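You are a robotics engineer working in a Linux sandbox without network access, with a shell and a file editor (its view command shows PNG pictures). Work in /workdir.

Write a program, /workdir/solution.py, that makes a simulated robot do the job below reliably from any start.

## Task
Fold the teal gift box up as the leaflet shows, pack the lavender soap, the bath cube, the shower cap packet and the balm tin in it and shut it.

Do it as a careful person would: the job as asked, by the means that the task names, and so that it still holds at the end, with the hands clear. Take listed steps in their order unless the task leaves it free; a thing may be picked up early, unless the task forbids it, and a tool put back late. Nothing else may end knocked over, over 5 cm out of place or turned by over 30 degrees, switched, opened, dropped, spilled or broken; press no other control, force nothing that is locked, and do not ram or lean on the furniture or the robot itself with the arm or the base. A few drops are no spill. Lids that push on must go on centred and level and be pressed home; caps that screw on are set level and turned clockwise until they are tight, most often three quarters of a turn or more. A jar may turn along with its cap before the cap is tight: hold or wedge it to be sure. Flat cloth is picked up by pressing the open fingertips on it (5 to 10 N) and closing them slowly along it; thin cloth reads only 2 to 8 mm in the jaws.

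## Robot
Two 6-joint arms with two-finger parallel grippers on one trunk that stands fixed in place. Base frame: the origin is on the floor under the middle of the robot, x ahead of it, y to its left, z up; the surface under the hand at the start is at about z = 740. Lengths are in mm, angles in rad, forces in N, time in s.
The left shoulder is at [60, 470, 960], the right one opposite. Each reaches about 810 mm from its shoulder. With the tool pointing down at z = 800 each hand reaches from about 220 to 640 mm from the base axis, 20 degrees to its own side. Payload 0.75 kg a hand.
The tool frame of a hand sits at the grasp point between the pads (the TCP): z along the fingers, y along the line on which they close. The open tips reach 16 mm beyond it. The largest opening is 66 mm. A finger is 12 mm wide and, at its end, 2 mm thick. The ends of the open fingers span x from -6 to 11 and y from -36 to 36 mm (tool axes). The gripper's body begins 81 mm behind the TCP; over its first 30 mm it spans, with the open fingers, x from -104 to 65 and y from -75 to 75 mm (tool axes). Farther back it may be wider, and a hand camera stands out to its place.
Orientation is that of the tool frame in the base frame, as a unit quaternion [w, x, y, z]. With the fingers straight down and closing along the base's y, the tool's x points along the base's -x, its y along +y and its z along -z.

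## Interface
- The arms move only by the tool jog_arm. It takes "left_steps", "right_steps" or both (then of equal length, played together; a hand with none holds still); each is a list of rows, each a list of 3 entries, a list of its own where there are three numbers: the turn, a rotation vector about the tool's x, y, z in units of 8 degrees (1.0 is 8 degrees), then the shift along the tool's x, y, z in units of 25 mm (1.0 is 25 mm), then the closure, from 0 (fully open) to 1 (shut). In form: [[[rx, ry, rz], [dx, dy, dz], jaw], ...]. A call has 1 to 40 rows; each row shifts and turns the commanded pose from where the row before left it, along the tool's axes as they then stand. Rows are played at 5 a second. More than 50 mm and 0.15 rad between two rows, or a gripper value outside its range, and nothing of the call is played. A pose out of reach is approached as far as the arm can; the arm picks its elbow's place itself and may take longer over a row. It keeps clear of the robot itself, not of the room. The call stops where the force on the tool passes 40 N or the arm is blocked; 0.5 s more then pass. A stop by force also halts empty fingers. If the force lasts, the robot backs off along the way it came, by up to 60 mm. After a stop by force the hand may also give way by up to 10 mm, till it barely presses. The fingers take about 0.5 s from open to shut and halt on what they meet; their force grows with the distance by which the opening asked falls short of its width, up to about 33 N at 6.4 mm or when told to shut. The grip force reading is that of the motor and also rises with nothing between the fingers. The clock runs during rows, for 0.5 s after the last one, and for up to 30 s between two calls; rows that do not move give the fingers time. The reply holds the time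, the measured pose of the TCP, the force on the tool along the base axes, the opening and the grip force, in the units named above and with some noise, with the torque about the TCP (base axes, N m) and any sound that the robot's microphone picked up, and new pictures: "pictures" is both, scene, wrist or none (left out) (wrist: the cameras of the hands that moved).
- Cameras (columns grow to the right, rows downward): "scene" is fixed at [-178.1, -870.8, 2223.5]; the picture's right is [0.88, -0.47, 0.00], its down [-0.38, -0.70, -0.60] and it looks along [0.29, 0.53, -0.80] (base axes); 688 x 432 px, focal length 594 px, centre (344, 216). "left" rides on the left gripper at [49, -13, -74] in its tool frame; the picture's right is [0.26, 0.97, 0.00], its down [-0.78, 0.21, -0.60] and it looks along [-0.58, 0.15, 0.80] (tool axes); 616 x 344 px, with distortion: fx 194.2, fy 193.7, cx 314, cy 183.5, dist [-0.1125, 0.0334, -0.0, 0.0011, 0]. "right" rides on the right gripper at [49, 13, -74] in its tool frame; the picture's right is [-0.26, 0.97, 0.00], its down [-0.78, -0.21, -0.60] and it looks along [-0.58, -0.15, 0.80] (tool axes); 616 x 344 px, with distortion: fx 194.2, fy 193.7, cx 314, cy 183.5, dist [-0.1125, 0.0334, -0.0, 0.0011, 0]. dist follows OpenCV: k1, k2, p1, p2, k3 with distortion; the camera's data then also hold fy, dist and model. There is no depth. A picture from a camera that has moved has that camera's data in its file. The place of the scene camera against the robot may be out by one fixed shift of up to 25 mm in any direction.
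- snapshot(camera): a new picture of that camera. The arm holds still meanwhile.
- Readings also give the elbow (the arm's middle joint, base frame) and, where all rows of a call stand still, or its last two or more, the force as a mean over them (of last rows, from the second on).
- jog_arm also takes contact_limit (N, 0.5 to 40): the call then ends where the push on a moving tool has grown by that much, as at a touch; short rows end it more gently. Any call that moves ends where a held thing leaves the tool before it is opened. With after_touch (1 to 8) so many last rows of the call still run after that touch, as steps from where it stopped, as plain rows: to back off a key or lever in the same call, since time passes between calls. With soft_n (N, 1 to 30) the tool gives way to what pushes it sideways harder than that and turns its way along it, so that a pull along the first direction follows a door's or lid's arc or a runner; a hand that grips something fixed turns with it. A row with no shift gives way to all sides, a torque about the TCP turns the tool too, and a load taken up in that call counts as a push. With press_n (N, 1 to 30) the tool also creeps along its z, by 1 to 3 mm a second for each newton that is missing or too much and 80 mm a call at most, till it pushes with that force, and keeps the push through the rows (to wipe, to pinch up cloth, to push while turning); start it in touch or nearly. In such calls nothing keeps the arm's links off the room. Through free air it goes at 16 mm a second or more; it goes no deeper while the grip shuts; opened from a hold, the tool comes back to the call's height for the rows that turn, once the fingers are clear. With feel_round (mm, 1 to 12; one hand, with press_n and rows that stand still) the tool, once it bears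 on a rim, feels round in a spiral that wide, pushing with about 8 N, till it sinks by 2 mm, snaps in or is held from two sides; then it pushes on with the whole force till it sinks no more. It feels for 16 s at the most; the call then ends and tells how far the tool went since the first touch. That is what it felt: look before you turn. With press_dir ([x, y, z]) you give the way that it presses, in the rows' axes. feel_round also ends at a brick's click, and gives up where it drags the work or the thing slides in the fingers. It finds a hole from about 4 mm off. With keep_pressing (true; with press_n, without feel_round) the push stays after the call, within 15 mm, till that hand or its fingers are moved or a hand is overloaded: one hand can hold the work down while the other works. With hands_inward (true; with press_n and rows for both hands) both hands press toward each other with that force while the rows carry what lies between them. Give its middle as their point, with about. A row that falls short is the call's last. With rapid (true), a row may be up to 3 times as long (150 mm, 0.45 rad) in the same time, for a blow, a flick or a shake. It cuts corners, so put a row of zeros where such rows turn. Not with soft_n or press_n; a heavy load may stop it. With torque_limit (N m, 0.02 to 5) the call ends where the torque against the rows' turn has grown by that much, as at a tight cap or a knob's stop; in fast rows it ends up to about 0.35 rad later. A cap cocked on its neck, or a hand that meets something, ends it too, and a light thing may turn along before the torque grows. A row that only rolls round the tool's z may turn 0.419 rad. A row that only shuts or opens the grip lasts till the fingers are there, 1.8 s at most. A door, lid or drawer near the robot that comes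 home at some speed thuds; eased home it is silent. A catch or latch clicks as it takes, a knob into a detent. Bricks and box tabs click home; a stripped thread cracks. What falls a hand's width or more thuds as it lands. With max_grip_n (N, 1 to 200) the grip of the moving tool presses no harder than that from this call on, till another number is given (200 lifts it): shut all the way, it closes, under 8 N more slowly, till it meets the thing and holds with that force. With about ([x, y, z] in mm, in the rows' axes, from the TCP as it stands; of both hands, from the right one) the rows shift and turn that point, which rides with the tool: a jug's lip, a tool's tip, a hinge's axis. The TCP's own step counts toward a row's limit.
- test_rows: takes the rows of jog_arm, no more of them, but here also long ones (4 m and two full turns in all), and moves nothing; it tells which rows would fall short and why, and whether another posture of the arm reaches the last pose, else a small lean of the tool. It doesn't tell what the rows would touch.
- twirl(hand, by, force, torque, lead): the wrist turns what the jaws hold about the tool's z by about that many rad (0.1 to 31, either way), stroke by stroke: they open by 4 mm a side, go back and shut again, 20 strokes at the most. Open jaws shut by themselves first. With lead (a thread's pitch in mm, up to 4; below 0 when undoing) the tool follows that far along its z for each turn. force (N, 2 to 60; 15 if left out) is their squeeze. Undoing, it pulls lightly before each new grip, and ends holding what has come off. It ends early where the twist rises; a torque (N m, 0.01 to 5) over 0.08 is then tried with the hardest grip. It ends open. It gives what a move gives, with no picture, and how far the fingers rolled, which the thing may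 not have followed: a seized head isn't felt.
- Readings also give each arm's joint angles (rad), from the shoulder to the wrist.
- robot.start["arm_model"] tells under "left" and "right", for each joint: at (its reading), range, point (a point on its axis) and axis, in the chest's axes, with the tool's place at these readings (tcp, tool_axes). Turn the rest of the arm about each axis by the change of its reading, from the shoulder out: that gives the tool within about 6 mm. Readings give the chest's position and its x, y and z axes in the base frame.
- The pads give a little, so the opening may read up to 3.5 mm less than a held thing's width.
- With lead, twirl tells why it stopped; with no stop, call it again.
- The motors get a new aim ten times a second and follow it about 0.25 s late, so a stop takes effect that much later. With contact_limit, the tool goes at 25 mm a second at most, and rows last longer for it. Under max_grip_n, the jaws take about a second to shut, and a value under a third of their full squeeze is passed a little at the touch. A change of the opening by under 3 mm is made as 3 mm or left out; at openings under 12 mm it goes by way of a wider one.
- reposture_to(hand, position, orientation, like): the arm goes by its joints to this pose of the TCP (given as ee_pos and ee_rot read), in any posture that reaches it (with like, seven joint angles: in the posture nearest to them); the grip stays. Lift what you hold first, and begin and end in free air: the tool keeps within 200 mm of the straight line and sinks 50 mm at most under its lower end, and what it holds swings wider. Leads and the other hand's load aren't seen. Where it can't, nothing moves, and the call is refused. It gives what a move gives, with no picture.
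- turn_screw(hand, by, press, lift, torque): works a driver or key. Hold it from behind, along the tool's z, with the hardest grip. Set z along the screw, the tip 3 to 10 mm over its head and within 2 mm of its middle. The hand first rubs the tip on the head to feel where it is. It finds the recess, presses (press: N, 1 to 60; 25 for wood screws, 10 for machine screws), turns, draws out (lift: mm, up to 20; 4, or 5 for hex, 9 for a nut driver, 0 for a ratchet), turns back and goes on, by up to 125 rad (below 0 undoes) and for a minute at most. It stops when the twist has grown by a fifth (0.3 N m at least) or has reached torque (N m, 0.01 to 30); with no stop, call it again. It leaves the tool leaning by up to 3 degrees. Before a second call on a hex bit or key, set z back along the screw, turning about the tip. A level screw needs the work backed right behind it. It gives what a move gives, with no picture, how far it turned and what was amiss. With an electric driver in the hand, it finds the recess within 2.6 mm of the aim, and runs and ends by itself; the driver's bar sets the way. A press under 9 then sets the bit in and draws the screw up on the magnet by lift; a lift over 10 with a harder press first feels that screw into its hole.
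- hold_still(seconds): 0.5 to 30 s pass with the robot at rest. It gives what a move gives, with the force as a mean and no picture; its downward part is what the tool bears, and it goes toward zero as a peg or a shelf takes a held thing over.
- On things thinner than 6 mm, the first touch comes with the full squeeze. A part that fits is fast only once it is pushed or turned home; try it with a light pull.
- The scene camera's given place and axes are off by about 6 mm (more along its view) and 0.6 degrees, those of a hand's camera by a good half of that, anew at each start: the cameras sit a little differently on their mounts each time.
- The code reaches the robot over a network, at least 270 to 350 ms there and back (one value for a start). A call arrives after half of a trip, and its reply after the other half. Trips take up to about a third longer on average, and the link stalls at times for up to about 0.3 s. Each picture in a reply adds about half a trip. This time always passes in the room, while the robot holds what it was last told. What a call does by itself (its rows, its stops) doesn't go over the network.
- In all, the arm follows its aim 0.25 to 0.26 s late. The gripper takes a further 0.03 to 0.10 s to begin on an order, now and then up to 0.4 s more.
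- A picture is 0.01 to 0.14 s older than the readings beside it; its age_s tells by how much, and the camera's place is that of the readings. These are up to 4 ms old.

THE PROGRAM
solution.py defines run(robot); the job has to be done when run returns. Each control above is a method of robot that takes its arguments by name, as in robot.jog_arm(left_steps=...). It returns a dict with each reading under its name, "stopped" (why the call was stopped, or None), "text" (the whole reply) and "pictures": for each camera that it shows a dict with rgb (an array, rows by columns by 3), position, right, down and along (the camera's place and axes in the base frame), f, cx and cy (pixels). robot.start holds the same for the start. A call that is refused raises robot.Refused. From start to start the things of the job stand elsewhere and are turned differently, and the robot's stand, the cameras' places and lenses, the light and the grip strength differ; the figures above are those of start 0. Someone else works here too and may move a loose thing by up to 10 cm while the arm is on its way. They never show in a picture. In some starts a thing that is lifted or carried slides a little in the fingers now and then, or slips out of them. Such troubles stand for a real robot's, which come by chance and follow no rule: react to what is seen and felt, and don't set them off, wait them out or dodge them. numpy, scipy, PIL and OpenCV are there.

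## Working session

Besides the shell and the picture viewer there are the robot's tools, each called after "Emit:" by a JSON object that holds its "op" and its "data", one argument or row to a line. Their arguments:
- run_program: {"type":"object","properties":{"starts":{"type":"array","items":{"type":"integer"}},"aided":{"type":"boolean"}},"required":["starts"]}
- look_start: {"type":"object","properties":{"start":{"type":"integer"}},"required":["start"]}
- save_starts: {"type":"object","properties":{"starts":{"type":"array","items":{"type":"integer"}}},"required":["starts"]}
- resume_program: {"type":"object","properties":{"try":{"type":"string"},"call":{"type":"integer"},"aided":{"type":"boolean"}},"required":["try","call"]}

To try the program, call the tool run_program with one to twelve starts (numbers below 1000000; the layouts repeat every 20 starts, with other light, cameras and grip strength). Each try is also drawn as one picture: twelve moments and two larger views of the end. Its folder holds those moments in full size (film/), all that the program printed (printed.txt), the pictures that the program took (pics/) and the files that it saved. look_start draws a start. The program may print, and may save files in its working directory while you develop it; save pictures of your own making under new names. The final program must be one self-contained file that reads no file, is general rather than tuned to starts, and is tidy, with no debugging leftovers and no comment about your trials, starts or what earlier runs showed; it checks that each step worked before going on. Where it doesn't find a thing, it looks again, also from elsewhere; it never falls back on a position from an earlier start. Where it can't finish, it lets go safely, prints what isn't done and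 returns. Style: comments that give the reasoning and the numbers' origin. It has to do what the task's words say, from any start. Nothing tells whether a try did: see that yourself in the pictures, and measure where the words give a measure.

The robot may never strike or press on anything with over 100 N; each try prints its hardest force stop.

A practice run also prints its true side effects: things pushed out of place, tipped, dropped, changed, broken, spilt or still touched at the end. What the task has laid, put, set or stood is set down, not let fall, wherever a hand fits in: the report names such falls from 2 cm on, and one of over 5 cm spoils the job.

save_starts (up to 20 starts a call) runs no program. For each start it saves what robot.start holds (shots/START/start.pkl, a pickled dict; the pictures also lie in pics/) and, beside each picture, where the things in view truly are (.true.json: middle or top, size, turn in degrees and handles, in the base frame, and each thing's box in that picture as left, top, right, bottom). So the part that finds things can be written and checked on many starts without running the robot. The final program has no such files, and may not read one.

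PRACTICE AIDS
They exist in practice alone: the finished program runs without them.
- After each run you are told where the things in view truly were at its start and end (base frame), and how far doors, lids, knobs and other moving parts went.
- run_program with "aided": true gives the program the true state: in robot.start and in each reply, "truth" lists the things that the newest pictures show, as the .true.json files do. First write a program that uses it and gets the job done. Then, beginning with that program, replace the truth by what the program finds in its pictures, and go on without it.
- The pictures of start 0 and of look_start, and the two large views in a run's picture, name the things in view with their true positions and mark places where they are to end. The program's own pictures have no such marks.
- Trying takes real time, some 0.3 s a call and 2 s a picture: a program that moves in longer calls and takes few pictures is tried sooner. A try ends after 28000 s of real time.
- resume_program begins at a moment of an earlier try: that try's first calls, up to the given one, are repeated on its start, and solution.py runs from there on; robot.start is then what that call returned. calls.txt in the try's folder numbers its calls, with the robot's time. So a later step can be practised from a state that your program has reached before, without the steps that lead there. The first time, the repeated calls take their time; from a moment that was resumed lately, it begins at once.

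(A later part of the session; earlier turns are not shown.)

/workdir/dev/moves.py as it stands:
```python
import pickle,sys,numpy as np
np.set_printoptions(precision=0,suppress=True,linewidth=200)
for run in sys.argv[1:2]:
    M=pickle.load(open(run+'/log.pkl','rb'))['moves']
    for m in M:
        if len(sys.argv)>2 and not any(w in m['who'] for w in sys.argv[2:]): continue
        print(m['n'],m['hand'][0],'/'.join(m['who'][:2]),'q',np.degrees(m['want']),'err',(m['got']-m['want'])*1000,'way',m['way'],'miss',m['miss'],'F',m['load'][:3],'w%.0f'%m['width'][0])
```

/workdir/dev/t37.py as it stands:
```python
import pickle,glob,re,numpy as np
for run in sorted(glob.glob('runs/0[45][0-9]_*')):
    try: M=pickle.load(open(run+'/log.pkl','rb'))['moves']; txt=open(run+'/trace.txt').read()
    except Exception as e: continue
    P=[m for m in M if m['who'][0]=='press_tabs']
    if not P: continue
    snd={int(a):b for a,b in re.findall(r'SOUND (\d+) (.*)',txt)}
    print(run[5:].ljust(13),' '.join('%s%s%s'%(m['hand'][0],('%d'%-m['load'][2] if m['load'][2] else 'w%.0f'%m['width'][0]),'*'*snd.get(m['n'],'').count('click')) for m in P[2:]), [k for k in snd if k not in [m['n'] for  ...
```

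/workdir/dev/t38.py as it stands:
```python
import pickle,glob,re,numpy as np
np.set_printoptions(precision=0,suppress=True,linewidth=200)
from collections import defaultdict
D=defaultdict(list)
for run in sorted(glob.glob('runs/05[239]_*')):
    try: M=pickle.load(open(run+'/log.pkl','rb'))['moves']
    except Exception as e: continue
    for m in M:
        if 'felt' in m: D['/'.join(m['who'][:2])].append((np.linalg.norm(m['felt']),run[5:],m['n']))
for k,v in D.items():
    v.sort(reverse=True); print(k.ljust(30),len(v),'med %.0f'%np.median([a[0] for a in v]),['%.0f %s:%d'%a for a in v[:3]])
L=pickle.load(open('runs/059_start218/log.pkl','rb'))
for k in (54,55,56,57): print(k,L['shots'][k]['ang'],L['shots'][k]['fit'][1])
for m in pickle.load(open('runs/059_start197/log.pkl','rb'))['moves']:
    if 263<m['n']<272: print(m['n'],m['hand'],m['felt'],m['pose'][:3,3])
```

Emit:
{"op": "run_program", "data": {
  "starts": [301,322,343,364,385,406,427,448],
  "aided": true
}}

```text
start 301: the program ran to its end; ended at 1884 s after 565 calls; force stops 0; side effects: none; picture: runs/061_start301/film.png
truly, at the start (base frame, mm): teal gift box middle [472.0, 66.0, 741.0], turned 170.0 degrees; lavender soap middle [581.0, 322.0, 751.0], turned -24.0 degrees; teal gift box inside top [472.0, 64.0, 742.0], turned 170.0 degrees; bath cube middle [322.0, -291.0, 752.0], turned 125.0 degrees; shower cap packet middle [403.0, -358.0, 749.0], turned -79.0 degrees; balm tin middle [300.0, 267.0, 750.0], turned 38.0 degrees; teal gift box right front ear middle [370.0, 191.0, 741.0], turned to -0.0 degrees (shut 90.0, open 0.0); teal gift box right side middle [351.0, 86.0, 741.0], turned to 0.0 degrees (shut 90.0, open 0.0); teal gift box front wall middle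 [490.0, 170.0, 741.0], turned to -0.0 degrees (shut 90.0, open 0.0); teal gift box wall top middle [495.0, 198.0, 741.0], turned to -0.0 degrees (shut 90.0, open 0.0); teal gift box right lid wing middle [325.0, -124.0, 741.0], turned to 0.0 degrees (shut 90.0, open 0.0); teal gift box inner wall middle [499.0, 225.0, 741.0], turned to -0.0 degrees (shut 90.0, open 0.0); teal gift box right back ear middle [334.0, -17.0, 741.0], turned to 0.0 degrees (shut 90.0, open 0.0); teal gift box lid middle [436.0, -139.0, 741.0], turned to 0.0 degrees (shut 90.0, open 0.0); teal gift box back wall middle [454.0, -39.0, 741.0], turned to -0.0 degrees (shut 90.0, open 0.0); teal gift box lid flap middle [420.0, -236.0, 741.0], turned to 0.0 degrees (shut 90.0, open 0.0)
truly, at the end (base frame, mm): teal gift box middle [393.0, 70.0, 741.0], turned -174.0 degrees; teal gift box wall top middle [385.0, 147.0, 793.0], turned to 83.5 degrees (shut 90.0, open 0.0); teal gift box right front ear middle [319.0, 141.0, 767.0], turned to 89.6 degrees (shut 90.0, open 0.0); teal gift box front wall middle [385.0, 150.0, 767.0], turned to 89.5 degrees (shut 90.0, open 0.0); teal gift box lid flap middle [386.0, 141.0, 775.0], turned to 89.0 degrees (shut 90.0, open 0.0); teal gift box inner wall middle [386.0, 144.0, 768.0], turned to 95.7 degrees (shut 90.0, open 0.0); teal gift box right lid wing middle [304.0, 60.0, 775.0], turned to 97.7 degrees (shut 90.0, open 0.0); teal gift box lid middle [394.0, 65.0, 795.0], turned to 90.6 degrees (shut 90.0, open 0.0); teal gift box right side middle [297.0, 61.0, 767.0], turned to 89.8 degrees (shut 90.0, open 0.0); teal gift box right back ear middle [332.0, -13.0, 767.0], turned to 91.5 degrees (shut 90.0, open 0.0); teal gift box left side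 middle [489.0, 80.0, 767.0], turned to 89.5 degrees (shut 90.0, open 0.0); teal gift box back wall middle [401.0, -10.0, 767.0], turned to 87.8 degrees (shut 90.0, open 0.0)
truly, parts that move: teal gift box right front ear turns from 90 (shut) to 0 (open) degrees: -0 at the start, -40.2 to 147.3 on the way, 89.6 at the end; teal gift box right side turns from 90 (shut) to 0 (open) degrees: 0 at the start, 0 to 152.6 on the way, 89.8 at the end; teal gift box front wall turns from 90 (shut) to 0 (open) degrees: -0 at the start, -0.2 to 90.5 on the way, 89.5 at the end; teal gift box wall top turns from 90 (shut) to 0 (open) degrees: -0 at the start, -0.1 to 87.3 on the way, 83.5 at the end; teal gift box right lid wing turns from 90 (shut) to 0 (open) degrees: 0 at the start, -0.1 to 172 on the way, 97.7 at the end; teal gift box inner wall turns from 90 (shut) to 0 (open) degrees: -0 at the start, -0 to 141.2 on the way, 95.7 at the end; teal gift box right back ear turns from 90 (shut) to 0 (open) degrees: 0 at the start, -40.2 to 154.7 on the way, 91.5 at the end; teal gift box lid turns from 90 (shut) to 0 (open) degrees: 0 at the start, -3.7 to 90.6 on the way, 90.6 at the end
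Trying again: the shower cap packet would not show clearly
done

start 322: the program ran to its end; ended at 1788 s after 536 calls; force stops 0; side effects: none; picture: runs/061_start322/film.png
truly, at the start (base frame, mm): teal gift box middle [352.0, -44.0, 741.0], turned -178.0 degrees; lavender soap middle [286.0, 356.0, 751.0], turned -52.0 degrees; teal gift box inside top [352.0, -45.0, 742.0], turned -178.0 degrees; bath cube middle [596.0, -532.0, 752.0], turned -82.0 degrees; shower cap packet middle [376.0, -458.0, 749.0], turned -177.0 degrees; balm tin middle [555.0, 300.0, 750.0], turned 118.0 degrees; teal gift box front wall middle [348.0, 62.0, 741.0], turned to -0.0 degrees (shut 90.0, open 0.0); teal gift box wall top middle [347.0, 90.0, 741.0], turned to -0.0 degrees (shut 90.0, open 0.0); teal gift box inner wall middle [346.0, 118.0, 741.0], turned to -0.0 degrees (shut 90.0, open 0.0); teal gift box left lid wing middle [472.0, -251.0, 741.0], turned to 0.0 degrees (shut 90.0, open 0.0); teal gift box lid middle [360.0, -251.0, 741.0], turned to 0.0 degrees (shut 90.0, open 0.0); teal gift box left front ear middle [470.0, 67.0, 741.0], turned to -0.0 degrees (shut 90.0, open 0.0); teal gift box lid flap middle [363.0, -349.0, 741.0], turned to 0.0 degrees (shut 90.0, open 0.0); teal gift box right front ear middle [227.0, 58.0, 741.0], turned to -0.0 degrees (shut 90.0, open 0.0); teal gift box left back ear middle [477.0, -144.0, 741.0], turned to 0.0 degrees (shut 90.0, open 0.0); teal gift box back wall middle [356.0, -149.0, 741.0], turned to -0.0 degrees (shut 90.0, open 0.0)
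truly, at the end (base frame, mm): teal gift box wall top middle [387.0, 130.0, 793.0], turned to 84.1 degrees (shut 90.0, open 0.0); teal gift box front wall middle [387.0, 132.0, 767.0], turned to 89.5 degrees (shut 90.0, open 0.0); teal gift box lid flap middle [388.0, 124.0, 775.0], turned to 88.8 degrees (shut 90.0, open 0.0); teal gift box lid middle [392.0, 47.0, 795.0], turned to 90.9 degrees (shut 90.0, open 0.0); teal gift box right side middle [296.0, 46.0, 767.0], turned to 89.7 degrees (shut 90.0, open 0.0); teal gift box left side middle [488.0, 58.0, 767.0], turned to 89.6 degrees (shut 90.0, open 0.0); teal gift box back wall middle [397.0, -28.0, 767.0], turned to 87.8 degrees (shut 90.0, open 0.0)
truly, parts that move: teal gift box front wall turns from 90 (shut) to 0 (open) degrees: -0 at the start, -0.4 to 90.5 on the way, 89.5 at the end; teal gift box wall top turns from 90 (shut) to 0 (open) degrees: -0 at the start, -0.1 to 88.2 on the way, 84.1 at the end; teal gift box inner wall turns from 90 (shut) to 0 (open) degrees: -0 at the start, -0 to 140.7 on the way, 95.1 at the end; teal gift box left lid wing turns from 90 (shut) to 0 (open) degrees: 0 at the start, 0 to 172 on the way, 96.9 at the end; teal gift box lid turns from 90 (shut) to 0 (open) degrees: 0 at the start, -0.5 to 90.9 on the way, 90.9 at the end; teal gift box left front ear turns from 90 (shut) to 0 (open) degrees: -0 at the start, -25.8 to 145.8 on the way, 89.6 at the end; teal gift box lid flap turns from 90 (shut) to 0 (open) degrees: 0 at the start, -4.7 to 132.8 on the way, 88.8 at the end; teal gift box right front ear turns from 90 (shut) to 0 (open) degrees: -0 at the start, -40.2 to 147.2 on the way, 89.6 at the end
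Trying again: the right hand cannot reach [ 624. -525.  841.]
done

start 343: the program ran to its end; ended at 1746 s after 501 calls; force stops 0; side effects: none; picture: runs/061_start343/film.png
truly, at the start (base frame, mm): teal gift box middle [407.0, 37.0, 741.0], turned 168.0 degrees; lavender soap middle [514.0, 405.0, 751.0], turned -35.0 degrees; teal gift box inside top [407.0, 36.0, 742.0], turned 168.0 degrees; bath cube middle [409.0, -344.0, 752.0], turned 161.0 degrees; shower cap packet middle [492.0, -357.0, 749.0], turned 148.0 degrees; balm tin middle [382.0, 521.0, 750.0], turned -134.0 degrees; teal gift box lid middle [363.0, -166.0, 741.0], turned to 0.0 degrees (shut 90.0, open 0.0); teal gift box right front ear middle [311.0, 167.0, 741.0], turned to -0.0 degrees (shut 90.0, open 0.0); teal gift box inner wall middle [442.0, 196.0, 741.0], turned to -0.0 degrees (shut 90.0, open 0.0); teal gift box wall top middle [436.0, 168.0, 741.0], turned to -0.0 degrees (shut 90.0, open 0.0); teal gift box right lid wing middle [252.0, -145.0, 741.0], turned to 0.0 degrees (shut 90.0, open 0.0); teal gift box back wall middle [385.0, -66.0, 741.0], turned to -0.0 degrees (shut 90.0, open 0.0); teal gift box front wall middle [430.0, 141.0, 741.0], turned to -0.0 degrees (shut 90.0, open 0.0); teal gift box right back ear middle [266.0, -39.0, 741.0], turned to 0.0 degrees (shut 90.0, open 0.0); teal gift box lid flap middle [342.0, -261.0, 741.0], turned to 0.0 degrees (shut 90.0, open 0.0); teal gift box left lid wing middle [472.0, -193.0, 741.0], turned to 0.0 degrees (shut 90.0, open 0.0)
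truly, at the end (base frame, mm): teal gift box wall top middle [390.0, 141.0, 793.0], turned to 84.2 degrees (shut 90.0, open 0.0); teal gift box front wall middle [390.0, 144.0, 767.0], turned to 89.5 degrees (shut 90.0, open 0.0); teal gift box lid flap middle [391.0, 135.0, 776.0], turned to 89.2 degrees (shut 90.0, open 0.0); teal gift box inner wall middle [390.0, 138.0, 768.0], turned to 94.9 degrees (shut 90.0, open 0.0); teal gift box right lid wing middle [304.0, 59.0, 775.0], turned to 98.8 degrees (shut 90.0, open 0.0); teal gift box right side middle [297.0, 60.0, 767.0], turned to 89.2 degrees (shut 90.0, open 0.0); teal gift box lid middle [393.0, 58.0, 795.0], turned to 90.4 degrees (shut 90.0, open 0.0); teal gift box left side middle [489.0, 67.0, 767.0], turned to 89.2 degrees (shut 90.0, open 0.0); teal gift box back wall middle [396.0, -17.0, 767.0], turned to 87.8 degrees (shut 90.0, open 0.0)
truly, parts that move: teal gift box lid turns from 90 (shut) to 0 (open) degrees: 0 at the start, -4.7 to 90.4 on the way, 90.4 at the end; teal gift box right front ear turns from 90 (shut) to 0 (open) degrees: -0 at the start, -21.3 to 147.7 on the way, 89.6 at the end; teal gift box inner wall turns from 90 (shut) to 0 (open) degrees: -0 at the start, -0 to 134.7 on the way, 94.9 at the end; teal gift box wall top turns from 90 (shut) to 0 (open) degrees: -0 at the start, -0.3 to 88.1 on the way, 84.2 at the end; teal gift box right lid wing turns from 90 (shut) to 0 (open) degrees: 0 at the start, 0 to 172 on the way, 98.8 at the end; teal gift box back wall turns from 90 (shut) to 0 (open) degrees: -0 at the start, -2.2 to 90.5 on the way, 87.8 at the end; teal gift box front wall turns from 90 (shut) to 0 (open) degrees: -0 at the start, -0.2 to 90.5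 on the way, 89.5 at the end; teal gift box right back ear turns from 90 (shut) to 0 (open) degrees: 0 at the start, -21.2 to 155.9 on the way, 91.5 at the end
done

start 364: the program ran to its end; ended at 1895 s after 585 calls; force stops 0; side effects: none; picture: runs/061_start364/film.png
truly, at the start (base frame, mm): teal gift box middle [348.0, -30.0, 741.0], turned -155.0 degrees; lavender soap middle [408.0, 293.0, 751.0], turned -60.0 degrees; teal gift box inside top [348.0, -31.0, 742.0], turned -155.0 degrees; bath cube middle [229.0, -271.0, 752.0], turned -79.0 degrees; shower cap packet middle [476.0, -436.0, 749.0], turned 6.0 degrees; balm tin middle [285.0, 288.0, 750.0], turned 125.0 degrees; teal gift box lid flap middle [477.0, -307.0, 741.0], turned to 0.0 degrees (shut 90.0, open 0.0); teal gift box lid middle [436.0, -218.0, 741.0], turned to 0.0 degrees (shut 90.0, open 0.0); teal gift box right lid wing middle [335.0, -269.0, 741.0], turned to 0.0 degrees (shut 90.0, open 0.0); teal gift box left lid wing middle [540.0, -173.0, 741.0], turned to 0.0 degrees (shut 90.0, open 0.0); teal gift box back wall middle [393.0, -125.0, 741.0], turned to -0.0 degrees (shut 90.0, open 0.0); teal gift box wall top middle [291.0, 92.0, 741.0], turned to -0.0 degrees (shut 90.0, open 0.0); teal gift box front wall middle [303.0, 66.0, 741.0], turned to -0.0 degrees (shut 90.0, open 0.0); teal gift box right back ear middle [282.0, -176.0, 741.0], turned to 0.0 degrees (shut 90.0, open 0.0); teal gift box inner wall middle [279.0, 117.0, 741.0], turned to -0.0 degrees (shut 90.0, open 0.0); teal gift box left front ear middle [413.0, 118.0, 741.0], turned to -0.0 degrees (shut 90.0, open 0.0)
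truly, at the end (base frame, mm): teal gift box wall top middle [383.0, 133.0, 793.0], turned to 84.9 degrees (shut 90.0, open 0.0); teal gift box front wall middle [383.0, 135.0, 767.0], turned to 89.5 degrees (shut 90.0, open 0.0); teal gift box lid flap middle [383.0, 127.0, 775.0], turned to 88.9 degrees (shut 90.0, open 0.0); teal gift box right lid wing middle [298.0, 49.0, 775.0], turned to 97.5 degrees (shut 90.0, open 0.0); teal gift box right side middle [291.0, 50.0, 767.0], turned to 89.2 degrees (shut 90.0, open 0.0); teal gift box lid middle [388.0, 50.0, 795.0], turned to 90.8 degrees (shut 90.0, open 0.0); teal gift box back wall middle [392.0, -25.0, 767.0], turned to 87.7 degrees (shut 90.0, open 0.0); teal gift box left side middle [484.0, 61.0, 767.0], turned to 89.2 degrees (shut 90.0, open 0.0)
truly, parts that move: teal gift box lid flap turns from 90 (shut) to 0 (open) degrees: 0 at the start, -1.6 to 134.8 on the way, 88.9 at the end; teal gift box lid turns from 90 (shut) to 0 (open) degrees: 0 at the start, -4.7 to 90.8 on the way, 90.8 at the end; teal gift box right lid wing turns from 90 (shut) to 0 (open) degrees: 0 at the start, -0.2 to 172 on the way, 97.5 at the end; teal gift box left lid wing turns from 90 (shut) to 0 (open) degrees: 0 at the start, 0 to 172 on the way, 97.2 at the end; teal gift box back wall turns from 90 (shut) to 0 (open) degrees: -0 at the start, -3.9 to 90.5 on the way, 87.7 at the end; teal gift box wall top turns from 90 (shut) to 0 (open) degrees: -0 at the start, -0 to 89 on the way, 84.9 at the end; teal gift box front wall turns from 90 (shut) to 0 (open) degrees: -0 at the start, -0.2 to 90.5 on the way, 89.5 at the end; teal gift box right back ear turns from 90 (shut) to 0 (open) degrees: 0 at the start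, -34.5 to 156.2 on the way, 89.9 at the end
done

start 385: the program ran to its end; ended at 1881 s after 566 calls; force stops 0; side effects: none; picture: runs/061_start385/film.png
truly, at the start (base frame, mm): teal gift box middle [414.0, -45.0, 741.0], turned 163.0 degrees; lavender soap middle [543.0, 287.0, 751.0], turned 112.0 degrees; teal gift box inside top [414.0, -46.0, 742.0], turned 163.0 degrees; bath cube middle [533.0, -380.0, 752.0], turned 87.0 degrees; shower cap packet middle [551.0, -280.0, 749.0], turned 145.0 degrees; balm tin middle [423.0, 384.0, 750.0], turned -105.0 degrees; teal gift box back wall middle [383.0, -146.0, 741.0], turned to -0.0 degrees (shut 90.0, open 0.0); teal gift box lid middle [353.0, -243.0, 741.0], turned to 0.0 degrees (shut 90.0, open 0.0); teal gift box left lid wing middle [460.0, -280.0, 741.0], turned to 0.0 degrees (shut 90.0, open 0.0); teal gift box left back ear middle [500.0, -181.0, 741.0], turned to 0.0 degrees (shut 90.0, open 0.0); teal gift box lid flap middle [324.0, -337.0, 741.0], turned to 0.0 degrees (shut 90.0, open 0.0); teal gift box right lid wing middle [244.0, -213.0, 741.0], turned to 0.0 degrees (shut 90.0, open 0.0); teal gift box right back ear middle [267.0, -109.0, 741.0], turned to 0.0 degrees (shut 90.0, open 0.0); teal gift box left side middle [531.0, -80.0, 741.0], turned to 0.0 degrees (shut 90.0, open 0.0); teal gift box right side middle [298.0, -9.0, 741.0], turned to 0.0 degrees (shut 90.0, open 0.0); teal gift box right front ear middle [330.0, 93.0, 741.0], turned to -0.0 degrees (shut 90.0, open 0.0)
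truly, at the end (base frame, mm): teal gift box wall top middle [382.0, 137.0, 793.0], turned to 83.7 degrees (shut 90.0, open 0.0); teal gift box front wall middle [382.0, 139.0, 767.0], turned to 89.5 degrees (shut 90.0, open 0.0); teal gift box lid flap middle [382.0, 131.0, 774.0], turned to 88.6 degrees (shut 90.0, open 0.0); teal gift box right lid wing middle [300.0, 50.0, 774.0], turned to 98.2 degrees (shut 90.0, open 0.0); teal gift box lid middle [389.0, 54.0, 794.0], turned to 91.2 degrees (shut 90.0, open 0.0); teal gift box right side middle [293.0, 51.0, 767.0], turned to 89.3 degrees (shut 90.0, open 0.0); teal gift box back wall middle [396.0, -20.0, 767.0], turned to 87.8 degrees (shut 90.0, open 0.0); teal gift box left side middle [485.0, 69.0, 767.0], turned to 89.3 degrees (shut 90.0, open 0.0)
truly, parts that move: teal gift box back wall turns from 90 (shut) to 0 (open) degrees: -0 at the start, -2.2 to 90.5 on the way, 87.8 at the end; teal gift box lid turns from 90 (shut) to 0 (open) degrees: 0 at the start, -5.8 to 91.2 on the way, 91.2 at the end; teal gift box left lid wing turns from 90 (shut) to 0 (open) degrees: 0 at the start, -0.1 to 172 on the way, 97.3 at the end; teal gift box left back ear turns from 90 (shut) to 0 (open) degrees: 0 at the start, -22.7 to 155.9 on the way, 91.2 at the end; teal gift box lid flap turns from 90 (shut) to 0 (open) degrees: 0 at the start, -3.9 to 134.5 on the way, 88.6 at the end; teal gift box right lid wing turns from 90 (shut) to 0 (open) degrees: 0 at the start, -0.1 to 172 on the way, 98.2 at the end; teal gift box right back ear turns from 90 (shut) to 0 (open) degrees: 0 at the start, -34.1 to 155.3 on the way, 91.1 at the end; teal gift box left side turns from 90 (shut) to 0 (open) degrees: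 0 at the start, 0 to 147.1 on the way, 89.3 at the end
done

start 406: the program ran to its end; ended at 313 s after 159 calls; force stops 0; side effects: none; picture: runs/061_start406/film.png
truly, at the start (base frame, mm): teal gift box middle [438.0, 40.0, 741.0], turned 154.0 degrees; lavender soap middle [570.0, 424.0, 751.0], turned 150.0 degrees; teal gift box inside top [438.0, 39.0, 742.0], turned 154.0 degrees; bath cube middle [426.0, -335.0, 752.0], turned 83.0 degrees; shower cap packet middle [689.0, -149.0, 749.0], turned 41.0 degrees; balm tin middle [380.0, 306.0, 750.0], turned -169.0 degrees; teal gift box right front ear middle [375.0, 189.0, 741.0], turned to -0.0 degrees (shut 90.0, open 0.0); teal gift box inner wall middle [509.0, 186.0, 741.0], turned to -0.0 degrees (shut 90.0, open 0.0); teal gift box wall top middle [497.0, 161.0, 741.0], turned to -0.0 degrees (shut 90.0, open 0.0); teal gift box front wall middle [484.0, 135.0, 741.0], turned to -0.0 degrees (shut 90.0, open 0.0); teal gift box right side middle [328.0, 93.0, 741.0], turned to 0.0 degrees (shut 90.0, open 0.0); teal gift box right lid wing middle [245.0, -101.0, 741.0], turned to 0.0 degrees (shut 90.0, open 0.0); teal gift box right back ear middle [283.0, -2.0, 741.0], turned to 0.0 degrees (shut 90.0, open 0.0); teal gift box lid middle [348.0, -147.0, 741.0], turned to 0.0 degrees (shut 90.0, open 0.0); teal gift box back wall middle [392.0, -55.0, 741.0], turned to -0.0 degrees (shut 90.0, open 0.0); teal gift box lid flap middle [305.0, -235.0, 741.0], turned to 0.0 degrees (shut 90.0, open 0.0)
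truly, at the end (base frame, mm): teal gift box middle [438.0, 40.0, 741.0], turned 154.0 degrees; lavender soap middle [570.0, 424.0, 751.0], turned 150.0 degrees; bath cube middle [536.0, -452.0, 752.0], turned 89.0 degrees; shower cap packet middle [689.0, -149.0, 749.0], turned 41.0 degrees; balm tin middle [406.0, 509.0, 750.0], turned -142.0 degrees; teal gift box lid flap middle [305.0, -235.0, 741.0], turned to 0.0 degrees (shut 90.0, open 0.0); teal gift box right front ear middle [375.0, 189.0, 741.0], turned to -0.0 degrees (shut 90.0, open 0.0); teal gift box lid middle [348.0, -147.0, 741.0], turned to 0.0 degrees (shut 90.0, open 0.0); teal gift box left lid wing middle [448.0, -199.0, 741.0], turned to 0.0 degrees (shut 90.0, open 0.0); teal gift box right lid wing middle [245.0, -101.0, 741.0], turned to 0.0 degrees (shut 90.0, open 0.0); teal gift box right side middle [328.0, 93.0, 741.0], turned to 0.0 degrees (shut 90.0, open 0.0); teal gift box inner wall middle [509.0, 186.0, 741.0], turned to -0.0 degrees (shut 90.0, open 0.0); teal gift box wall top middle [497.0, 161.0, 741.0], turned to -0.0 degrees (shut 90.0, open 0.0); teal gift box front wall middle [484.0, 135.0, 741.0], turned to -0.0 degrees (shut 90.0, open 0.0); teal gift box back wall middle [392.0, -55.0, 741.0], turned to -0.0 degrees (shut 90.0, open 0.0); teal gift box left back ear middle [502.0, -107.0, 741.0], turned to 0.0 degrees (shut 90.0, open 0.0)
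truly, parts that move: teal gift box right front ear turns from 90 (shut) to 0 (open) degrees: -0 at the start, -0 to -0 on the way, -0 at the end; teal gift box inner wall turns from 90 (shut) to 0 (open) degrees: -0 at the start, -0 to -0 on the way, -0 at the end; teal gift box wall top turns from 90 (shut) to 0 (open) degrees: -0 at the start, -0 to -0 on the way, -0 at the end; teal gift box front wall turns from 90 (shut) to 0 (open) degrees: -0 at the start, -0 to -0 on the way, -0 at the end; teal gift box right side turns from 90 (shut) to 0 (open) degrees: 0 at the start, 0 to 0 on the way, 0 at the end; teal gift box right lid wing turns from 90 (shut) to 0 (open) degrees: 0 at the start, 0 to 0 on the way, 0 at the end; teal gift box right back ear turns from 90 (shut) to 0 (open) degrees: 0 at the start, 0 to 0 on the way, 0 at the end; teal gift box lid turns from 90 (shut) to 0 (open) degrees: 0 at the start, 0 to 0 on the way, 0 at the end
Trying again: the shower cap packet lies where no hand can take it
Trying again: the shower cap packet lies where no hand can take it
Trying again: the shower cap packet lies where no hand can take it
Trying again: the shower cap packet lies where no hand can take it
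Trying again: the shower cap packet lies where no hand can take it
Trying again: the shower cap packet lies where no hand can take it
Trying again: the shower cap packet lies where no hand can take it
Trying again: the shower cap packet lies where no hand can take it
NOT DONE the table is not cleared for folding

start 427: the program ran to its end; ended at 1929 s after 582 calls; force stops 0; side effects: none; picture: runs/061_start427/film.png
truly, at the start (base frame, mm): teal gift box middle [369.0, -27.0, 741.0], turned -26.0 degrees; lavender soap middle [599.0, 450.0, 751.0], turned -21.0 degrees; teal gift box inside top [369.0, -26.0, 742.0], turned -26.0 degrees; bath cube middle [643.0, -429.0, 752.0], turned 26.0 degrees; shower cap packet middle [400.0, -311.0, 749.0], turned 67.0 degrees; balm tin middle [314.0, 382.0, 750.0], turned -141.0 degrees; teal gift box left back ear middle [305.0, 121.0, 741.0], turned to 0.0 degrees (shut 90.0, open 0.0); teal gift box left lid wing middle [360.0, 212.0, 741.0], turned to 0.0 degrees (shut 90.0, open 0.0); teal gift box back wall middle [415.0, 68.0, 741.0], turned to -0.0 degrees (shut 90.0, open 0.0); teal gift box wall top middle [310.0, -148.0, 741.0], turned to -0.0 degrees (shut 90.0, open 0.0); teal gift box inner wall middle [298.0, -173.0, 741.0], turned to -0.0 degrees (shut 90.0, open 0.0); teal gift box lid middle [460.0, 160.0, 741.0], turned to 0.0 degrees (shut 90.0, open 0.0); teal gift box left side middle [259.0, 26.0, 741.0], turned to 0.0 degrees (shut 90.0, open 0.0); teal gift box front wall middle [322.0, -122.0, 741.0], turned to -0.0 degrees (shut 90.0, open 0.0); teal gift box right front ear middle [431.0, -176.0, 741.0], turned to -0.0 degrees (shut 90.0, open 0.0); teal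 gift box left front ear middle [213.0, -69.0, 741.0], turned to -0.0 degrees (shut 90.0, open 0.0)
truly, at the end (base frame, mm): teal gift box middle [395.0, -66.0, 741.0], turned -6.0 degrees; lavender soap middle [361.0, -39.0, 753.0], turned -94.0 degrees; teal gift box inside top [395.0, -65.0, 742.0], turned -6.0 degrees; bath cube middle [428.0, -106.0, 754.0], turned 85.0 degrees; shower cap packet middle [436.0, -37.0, 751.0], turned -95.0 degrees; balm tin middle [356.0, -92.0, 752.0], turned -49.0 degrees; teal gift box wall top middle [387.0, -143.0, 793.0], turned to 84.8 degrees (shut 90.0, open 0.0); teal gift box left front ear middle [321.0, -137.0, 767.0], turned to 89.6 degrees (shut 90.0, open 0.0); teal gift box front wall middle [387.0, -146.0, 767.0], turned to 89.5 degrees (shut 90.0, open 0.0); teal gift box lid flap middle [388.0, -137.0, 774.0], turned to 88.6 degrees (shut 90.0, open 0.0); teal gift box inner wall middle [388.0, -140.0, 768.0], turned to 94.4 degrees (shut 90.0, open 0.0); teal gift box lid middle [395.0, -61.0, 794.0], turned to 91.1 degrees (shut 90.0, open 0.0); teal gift box left side middle [299.0, -57.0, 767.0], turned to 89.2 degrees (shut 90.0, open 0.0); teal gift box left back ear middle [334.0, 17.0, 767.0], turned to 91.5 degrees (shut 90.0, open 0.0); teal gift box right lid wing middle [484.0, -74.0, 774.0], turned to 97.7 degrees (shut 90.0, open 0.0); teal gift box right side middle [491.0, -76.0, 767.0], turned to 89.2 degrees (shut 90.0, open 0.0)
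truly, parts that move: teal gift box left back ear turns from 90 (shut) to 0 (open) degrees: 0 at the start, -32.4 to 156.5 on the way, 91.5 at the end; teal gift box left lid wing turns from 90 (shut) to 0 (open) degrees: 0 at the start, -0.3 to 172 on the way, 97.8 at the end; teal gift box back wall turns from 90 (shut) to 0 (open) degrees: -0 at the start, -2.2 to 90.5 on the way, 87.8 at the end; teal gift box wall top turns from 90 (shut) to 0 (open) degrees: -0 at the start, -0 to 88.4 on the way, 84.8 at the end; teal gift box inner wall turns from 90 (shut) to 0 (open) degrees: -0 at the start, -0 to 132.9 on the way, 94.4 at the end; teal gift box lid turns from 90 (shut) to 0 (open) degrees: 0 at the start, -3.8 to 91.1 on the way, 91.1 at the end; teal gift box left side turns from 90 (shut) to 0 (open) degrees: 0 at the start, 0 to 151.1 on the way, 89.2 at the end; teal gift box front wall turns from 90 (shut) to 0 (open) degrees: -0 at the start, -0.7 to 90.5 on the way, 89.5 at the end
done

start 448: the program ran to its end; ended at 1768 s after 522 calls; force stops 0; side effects: none; picture: runs/061_start448/film.png
truly, at the start (base frame, mm): teal gift box middle [432.0, 86.0, 741.0], turned -169.0 degrees; lavender soap middle [612.0, 397.0, 751.0], turned -166.0 degrees; teal gift box inside top [432.0, 85.0, 742.0], turned -169.0 degrees; bath cube middle [534.0, -394.0, 752.0], turned -143.0 degrees; shower cap packet middle [660.0, -223.0, 749.0], turned 76.0 degrees; balm tin middle [584.0, 486.0, 750.0], turned 17.0 degrees; teal gift box inner wall middle [401.0, 246.0, 741.0], turned to -0.0 degrees (shut 90.0, open 0.0); teal gift box wall top middle [407.0, 218.0, 741.0], turned to -0.0 degrees (shut 90.0, open 0.0);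 teal gift box front wall middle [412.0, 190.0, 741.0], turned to -0.0 degrees (shut 90.0, open 0.0); teal gift box left front ear middle [531.0, 214.0, 741.0], turned to -0.0 degrees (shut 90.0, open 0.0); teal gift box right back ear middle [332.0, -40.0, 741.0], turned to 0.0 degrees (shut 90.0, open 0.0); teal gift box right front ear middle [292.0, 168.0, 741.0], turned to -0.0 degrees (shut 90.0, open 0.0); teal gift box right lid wing middle [361.0, -142.0, 741.0], turned to 0.0 degrees (shut 90.0, open 0.0); teal gift box right side middle [312.0, 63.0, 741.0], turned to 0.0 degrees (shut 90.0, open 0.0); teal gift box left side middle [552.0, 110.0, 741.0], turned to 0.0 degrees (shut 90.0, open 0.0); teal gift box back wall middle [452.0, -17.0, 741.0], turned to -0.0 degrees (shut 90.0, open 0.0)
truly, at the end (base frame, mm): teal gift box wall top middle [380.0, 155.0, 793.0], turned to 82.9 degrees (shut 90.0, open 0.0); teal gift box front wall middle [380.0, 157.0, 767.0], turned to 89.5 degrees (shut 90.0, open 0.0); teal gift box lid flap middle [381.0, 149.0, 774.0], turned to 88.7 degrees (shut 90.0, open 0.0); teal gift box right lid wing middle [298.0, 68.0, 774.0], turned to 97.7 degrees (shut 90.0, open 0.0); teal gift box lid middle [388.0, 72.0, 795.0], turned to 91.0 degrees (shut 90.0, open 0.0); teal gift box right side middle [292.0, 69.0, 767.0], turned to 89.7 degrees (shut 90.0, open 0.0); teal gift box left side middle [483.0, 86.0, 767.0], turned to 89.6 degrees (shut 90.0, open 0.0); teal gift box back wall middle [395.0, -2.0, 767.0], turned to 87.8 degrees (shut 90.0, open 0.0)
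truly, parts that move: teal gift box inner wall turns from 90 (shut) to 0 (open) degrees: -0 at the start, -0.1 to 141.4 on the way, 96.3 at the end; teal gift box wall top turns from 90 (shut) to 0 (open) degrees: -0 at the start, -0 to 87.4 on the way, 82.9 at the end; teal gift box front wall turns from 90 (shut) to 0 (open) degrees: -0 at the start, -0.2 to 90.6 on the way, 89.5 at the end; teal gift box left front ear turns from 90 (shut) to 0 (open) degrees: -0 at the start, -21.2 to 145.5 on the way, 89.6 at the end; teal gift box right back ear turns from 90 (shut) to 0 (open) degrees: 0 at the start, -27.7 to 156.7 on the way, 91.5 at the end; teal gift box right front ear turns from 90 (shut) to 0 (open) degrees: -0 at the start, -27.7 to 147.6 on the way, 89.6 at the end; teal gift box right lid wing turns from 90 (shut) to 0 (open) degrees: 0 at the start, 0 to 172 on the way, 97.7 at the end; teal gift box right side turns from 90 (shut) to 0 (open) degrees: 0 at the start, 0 to 150.1 on the way, 89.7 at the end
done
```

```bash
cd /workdir; for r in runs/061*; do echo == $r; grep -v "spot\|mark\|left the tool" $r/trace.txt | grep "(!\|STOP\|REACH\|MISHAP" | cut -c1-150 | head -12; done; head -30 runs/061_start406/trace.txt | cut -c1-160; sed -i 's/runs\/05\[239\]/runs\/06*/' dev/t38.py; sed -i "s/runs\/0\[45\]\[0-9\]_/runs\/06*_/" dev/t37.py; python3 dev/t37.py
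```

```text
== runs/061_start301
   MISHAP 57
[213]#31 v2 422,47,177 side+:91 ear_f+:-1(!-20) ear_b+:-20
[225]#32 v2 395,55,180 ear_f+:-1(!-20)
[238]#33 v3 394,53,-180 ear_f-:87 side-:88 ear_f+:-1(!-20)
[345]#42 v3 396,58,179 inner:69(!66) front:36
[367]#43 v2 394,60,180 !off [-3.8  2.2] tilt 0 front:92(!90)
[464]#51 v2 394,64,179 flap:81 back:19 lid:-4(!-1)
[562]#69 v3 393,72,-174 lid:95(!91) back:83(!88) flap:88
== runs/061_start322
[119]#16 v3 390,52,-178 !off [0.6 7.6] tilt 0 side-:90 ear_f-:-9(!-12) ear_b-:-11
[169]#20 v3 423,49,176 !off [-0.7  7.8] tilt 0 side+:91 ear_f+:-1(!-20) ear_b+:-21
[183]#21 v3 391,57,179 !off [-0.8  9.1] tilt 0 ear_f+:-1(!-20)
[198]#22 v3 390,53,180 !off [0.4 8.5] tilt 0 ear_f-:87 side-:89 ear_f+:-1(!-20)
[305]#31 v3 391,53,179 !off [-1.1  8.6] tilt 0 inner:69(!66) front:34
[366]#35 v2 388,56,179 !off [-3.5  6.3] tilt 0 back:32(!35) lid:9(!6) flap:27
[382]#36 v3 391,54,178 !off [-1.2  8.5] tilt 0 wing-:67 back:32(!37) lid:11(!4) flap:5(!11)
   MISHAP 446
== runs/061_start343
[294]#29 v3 394,56,179 inner:69(!66) front:32
== runs/061_start364
[363]#43 v3 391,53,179 !off [ 3.5 -3.6] tilt 0 inner:70(!67) front:34
== runs/061_start385
[175]#28 v3 381,46,-176 !off [ 3.4 -1.5] tilt 0 side-:89 ear_f-:-7(!-10) ear_b-:-10
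[209]#31 v3 422,47,177 side+:90 ear_f+:-2(!-16) ear_b+:-17
[223]#32 v3 392,56,180 ear_f+:-2(!-16)
[442]#48 v3 396,48,177 wing-:98 back:35 lid:-2 flap:12(!7)
[450]#49 v2 395,50,177 wing+:72(!65) back:36 lid:-3 flap:4
[565]#69 v2 391,60,-175 lid:88(!91) back:91(!88) flap:88
== runs/061_start406
   MISHAP 76
   MISHAP 87
   MISHAP 98
   MISHAP 109
   MISHAP 120
   MISHAP 131
   MISHAP 142
   MISHAP 153
== runs/061_start427
[220]#26 v3 424,-51,4 !off [-6.1  4.4] tilt 0 side-:90 ear_f-:-1(!-15) ear_b-:-16
[232]#27 v2 393,-56,0 !off [-5.9  2.7] tilt 0 ear_f-:-1(!-15)
[245]#28 v3 393,-52,0 !off [-5.4  2.9] tilt 0 ear_f+:85 side+:88 ear_f-:-1(!-15)
[348]#37 v3 393,-57,1 !off [-6.9  3.8] tilt 0 inner:71(!66) front:36
[370]#38 v2 391,-60,1 !off [-8.7 -1. ] tilt 0 front:92(!90)
[422]#42 v3 392,-66,1 !off [-6.5  0.2] tilt 0 back:40 lid:-4(!-0) flap:23
[440]#43 v4 393,-61,1 !off [-6.3  1.9] tilt 0 wing+:65 back:36 lid:-1 flap:1(!4)
[451]#44 v3 392,-60,2 !off [-5.9  2.8] tilt 0 wing+:98 back:32 lid:-0 flap:10(!5)
[581]#65 v2 391,-64,-5 !off [-3.6  1.9] tilt 0 lid:92 back:87 flap:88 side-:80(!89)
== runs/061_start448
[311]#33 v2 393,61,179 !off [ 2.3 -3.2] tilt 0 inner:70(!67) front:33
[386]#38 v3 393,66,179 wing-:65 back:35 lid:2 flap:15(!18)
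[521]#60 v2 390,76,-175 lid:87(!91) back:91 flap:88
calibrated [441.7  40.8] [438.0, 40.0, 741.0] [-0.1  0.3 -0.3  0.9  0.1 -0. ] [ 0.3 -0.2  0.3 -0.4 -2.   5.2]
== mark ready call 40 t 107.0
   #0 spot soap scene [572. 426. 740.] m1.0  err [1.7 1.6] 1
   #1 spot cube scene [ 431. -328.  740.] m2.1  err [5.4 7.3] -6
   #2 spot tin scene [383. 307. 740.] m0.5  err [2.6 0.7] 14
   #3 spot cap scene [ 691. -144.  740.] m1.9  err [1.9 4.7] 18
   #4 spot cube right [ 431. -334.  740.] m0.8  err [4.7 1.3] 0
   #5 spot cube right [ 431. -334.  740.] m0.6  err [5.  1.3] -1
[58]#6 v3 442,41,154 !off [3.9 0.7] tilt 0 
   #7 spot cube right [ 541. -450.  740.] m0.8  err [5.4 1.6] 1
   #8 spot tin left [383. 307. 740.] m0.4  err [3.4 0.7] -8
   #9 spot tin left [383. 307. 740.] m0.3  err [3.3 0.9] 14
[76]#10 v3 442,41,154 !off [3.5 1. ] tilt 0 
   #11 spot tin left [409. 510. 740.] m0.4  err [3.3 1.2] -1
   MISHAP 76
[84]#12 v2 442,41,154 !off [3.7 0.9] tilt 0 
   #13 spot cap scene [ 691. -144.  740.] m1.9  err [1.9 4.7] 18
   MISHAP 87
[95]#14 v2 442,41,154 !off [3.8 0.7] tilt 0 
   #15 spot cap scene [ 691. -144.  740.] m1.9  err [1.9 4.6] 18
   MISHAP 98
[106]#16 v2 442,41,154 !off [3.9 0.7] tilt 0 
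   #17 spot cap scene [ 691. -144.  740.] m1.9  err [1.9 4.7] 18
   MISHAP 109
[117]#18 v2 442,41,154 !off [3.8 0.8] tilt 0 
   #19 spot cap scene [ 691. -144.  740.] m1.9  err [1.9 4.7] 18
   MISHAP 120
[128]#20 v2 442,41,154 !off [3.8 1. ] tilt 0 
   #21 spot cap scene [ 691. -144.  740.] m1.9  err [1.9 4.7] 18
   MISHAP 131
060_start140  r8 lw6 r16 lw6 r22** lw24 lw24 rw11 []
061_start301  r8 lw6 r16 lw6 r22** lw24 lw24 rw10 []
061_start322  r8 lw6 r16 lw6 r22** lw24 lw24 rw10 []
061_start343  r8 lw5 r16 lw6 r22** lw24 lw24 rw10 []
061_start364  r8 lw6 r16 lw7 r22** lw24 lw24 rw9 []
061_start385  r8 lw6 r16 lw6 r22 lw6 r23 lw6 r24** lw24 lw24 rw10 []
061_start427  l8 rw6 l16 rw6** l22 rw24 rw24 lw9 []
061_start448  r8 lw6 r16 lw6 r22** lw24 lw24 rw10 []
```

```bash
cd /workdir; sed -n '1,/mark clear/p' runs/061_start301/trace.txt | cut -c1-160; sed -n '/mark flap/,/mark pack/p' runs/061_start322/trace.txt | cut -c1-160;  python3 dev/moves.py runs/061_start322 | awk '$1>435 && $1<450' | cut -c1-200; cat dev/t35.py
```

```text
calibrated [470.1  63.4] [472.0, 66.0, 741.0] [ 0.9  0.2 -0.3 -2.7  1.   1.8] [ 0.7  0.7 -0.4 -2.2  1.2 -1. ]
== mark ready call 40 t 109.4
   #0 spot soap scene [579. 321. 740.] m1.7  err [-2.2 -0.6] 0
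   #1 spot cube scene [ 320. -287.  740.] m1.6  err [-2.   4.4] 12
   #2 spot tin scene [297. 269. 740.] m1.3  err [-2.8  1.6] 4
   #3 spot cap scene [ 398. -338.  740.] m3.4  err [-4.7 19.6] 81
   #4 spot cap right [ 402. -360.  740.] m0.7  err [-1.4 -1.7] -0
   #5 spot cap right [ 403. -358.  740.] m3.0  err [-0.1 -0.3] 2
   #6 spot cap right [ 403. -358.  740.] m3.2  err [-0.4 -0.3] 2
   #7 spot cap right [ 403. -359.  740.] m3.2  err [-0.4 -0.6] 2
   #8 spot cap right [ 402. -359.  740.] m3.1  err [-0.6 -0.6] 1
   #9 spot cap right [ 403. -359.  740.] m3.0  err [-0.5 -0.6] 2
   MISHAP 57
[65]#10 v2 470,63,170 
   #11 spot cap right [ 402. -360.  740.] m0.7  err [-1.4 -2.2] -0
   #12 spot cap right [ 403. -361.  740.] m1.4  err [-0.3 -2.8] -2
[78]#13 v3 470,63,170 
   #14 spot cap right [ 412. -511.  740.] m0.8  err [-1.7 -1.8] -0
   #15 spot cube right [ 321. -293.  740.] m0.5  err [-1.4 -2. ] 1
   #16 spot cube right [ 320. -293.  740.] m0.5  err [-1.6 -2.2] -1
[92]#17 v3 470,63,170 
   #18 spot cube right [ 312. -511.  740.] m0.7  err [-2.1 -2.3] -0
   #19 spot tin left [298. 266. 740.] m0.5  err [-2.  -1.1] -4
   #20 spot tin left [298. 266. 740.] m0.4  err [-2. -1.] -12
[109]#21 v3 470,64,170 
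   #22 spot tin left [311. 512. 740.] m0.4  err [-0.7 -0.5] -12
== mark clear call 110 t 271.2
== mark flap call 431 t 1460.0
   #41 spot soap left [281. 363. 740.] m0.6  err [-5.5  7.1] 1
   #42 spot soap left [281. 363. 740.] m0.6  err [-5.4  6.8] 1
[444]#43 v2 392,56,177 !off [-1.4  8.2] tilt 0 
   #44 spot soap left [426.  28. 742.] m0.7  err [0.9 8.4] 2
   MISHAP 446
[456]#45 v3 393,57,177 !off [-0.1  9.4] tilt 0 
   #46 spot cube scene [ 601. -525.  740.] m2.5  err [4.9 6.9] -9
   #47 spot cube right [ 603. -521.  740.] m0.6  err [ 7.3 10.7] 1
   #48 spot cube right [ 604. -521.  740.] m0.5  err [ 7.7 10.9] 1
[477]#49 v2 392,58,178 !off [-0.8  9.6] tilt 0 
   #50 spot cube right [360.  91. 742.] m0.7  err [-0.2  9.4] 2
   #51 spot tin left [542. 450. 740.] m0.4  err [-7.1 10.9] 9
   #52 spot tin left [542. 450. 740.] m0.4  err [-6.8 11. ] -13
[492]#53 v2 392,56,177 !off [-1.1  8.2] tilt 0 
   #54 spot tin left [430.  87. 742.] m0.7  err [-0.9  8.1] -9
   #55 spot cap right [ 411. -510.  740.] m0.7  err [5.9 8. ] 1
   #56 spot cap right [ 411. -510.  740.] m0.6  err [6.2 8.4] 1
[507]#57 v2 392,57,177 !off [-0.9  8.5] tilt 0 
   #58 spot cap right [355.  24. 742.] m1.5  err [1.3 7.8] -2
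== mark pack call 508 t 1661.1
436 l move_item/pack q [-26.   8. 143.  -4.  27.  28.] err [ 1.  4. -2.  3.  3. -6.] way [ 0.  1.  1. -1. -1.  0.] miss [ 0.  1. -1.] F [0. 0. 0.] w66
438 l move_item/pack q [-26.  15. 143.  -4.  20.  28.] err [-2.  4. -3.  1. -1.  3.] way [-1.  1.  1. -1. -1.  1.] miss [ 0. -1. -1.] F [0. 0. 0.] w41
439 l carry/move_item q [-51.  60.  46.  -4.  71.  44.] err [ -2.   7. -18.   3.  14.  -1.] way [-1.  1. -1.  1.  1.  1.] miss [ 0. -1.  1.] F [0. 0. 0.] w41
440 l carry/move_item q [-51.  61.  46.  -4.  70.  44.] err [ 1. -7. 13. -5. -6.  0.] way [ 1.  1.  1. -1. -1.  0.] miss [-1.  1.  0.] F [0. 0. 0.] w41
441 l move_item/pack q [-50.  55.  43.  -4.  80.  44.] err [-3.  3.  7.  1. -5. -4.] way [ 0. -1. -1.  1.  1. -0.] miss [-2. -0. -4.] F [0. 0. 0.] w54
442 l move_item/pack q [-50.  55.  43.  -4.  80.  44.] err [-3. -2.  9. -2. -7. -4.] way [ 1. -1. -1. -1.  1.  1.] miss [-2. -1. -2.] F [0. 0. 0.] w66
445 l go_over/park q [-31. -14. 124.  -4.  67.   6.] err [ 0.  7. -7. -2. -0. -1.] way [ 1. -1.  1.  0. -1. -1.] miss [ 2. -1.  0.] F [0. 0. 0.] w66
447 l <lambda>/let_go q [-31. -15. 120.  -4.  73.   6.] err [ 5.  2.  2. -3. -1.  8.] way [ 0. -1. -1.  1.  1.  1.] miss [ 0.  1. -1.] F [0. 0. 0.] w66
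448 l go_over/park q [-31. -14. 124.  -4.  67.   6.] err [ -6.  -3.   3.   3.  -4. -10.] way [-1.  1.  1.  1. -1. -1.] miss [-1. -1. -0.] F [0. 0. 0.] w66
# where can an item be taken and brought to a clearing spot / into the box
exec(open('/workdir/dev/t33.py').read().split("if __name__")[0])
S=restore('runs/052_start1','flap'); rng=np.random.default_rng(0)
name=list(ITEMS)[int(sys.argv[1])]; side=int(sys.argv[2])
print(name,S.box.pose[:2,3],{h:deg(a.offset).round(1) for h,a in S.arms.items()})
for y in (150,220,290,360,430,500,570,630):
    row=[]
    for x in (200,230,260,300,360,450,550,620,680,740):
        c=[0,0]
        for yaw in rad(np.arange(0,180,36)):
            it=Item(name,frame(Rz(yaw),(x,y*side,740))); S.items={name:it}
            for k,goals in enumerate(([frame(Rz(a),(410,510*side,740)) for a in (0,np.pi)],[S.slot(it)@frame(Rz(a)) for a in (np.pi/2,-np.pi/2)])):
                try: S.plan_move(it,goals); c[k]+=1
                except Failed: pass
        row.append('%d:%d/%d'%(x,*c))
    print(y,*row,flush=True)
```

```bash
cd /workdir; python3 dev/show.py runs/061_start301 3 4 6; cat dev/show.py
```

```text
# usage: show.py RUN k [k...]  -> tmp/v.png : logged views with the fitted model (red) and true angles (green)
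exec(open('/workdir/dev/lib.py').read())
o=pickle.load(open(sys.argv[1]+'/log.pkl','rb')); ims=[]
for k in map(int,sys.argv[2:]):
    s=o['shots'][k]
    for v in s['views']:
        V=logged_view(v); z=2 if V.name=='scene' else 1
        im=cv2.resize(((V.rgb[...,::-1]/255.)**.75*255).astype('u1'),None,fx=z,fy=z,interpolation=cv2.INTER_CUBIC)
        b=Box(*s['fit'])
        if any(abs(b.angles[n]-a)>4 for n,a in s['ang'].items()): draw(V,b.but(s['ang']),z,col=(0,255,0),im=im)
        draw(V,b,z,im=im)
        if z==2:
            c=(V.project(apply(b.pose,(0,50,0)))[0]*2).astype(int); x0=int(np.clip(c[0]-308,0,im.shape[1]-616)); y0=int(np.clip(c[1]-172,0,im.shape[0]-344)); im=im[y0:y0+344,x0:x0+616].copy()
        cv2.putText(im,'%d:%s %s'%(k,s['tag'],V.name),(3,14),0,.5,(0,0,255),1); ims.append(im)
while len(ims)%2: ims.append(ims[0]*0)
cv2.imwrite('/workdir/tmp/v.png',np.vstack([np.hstack(ims[r:r+2]) for r in range(0,len(ims),2)]))
```

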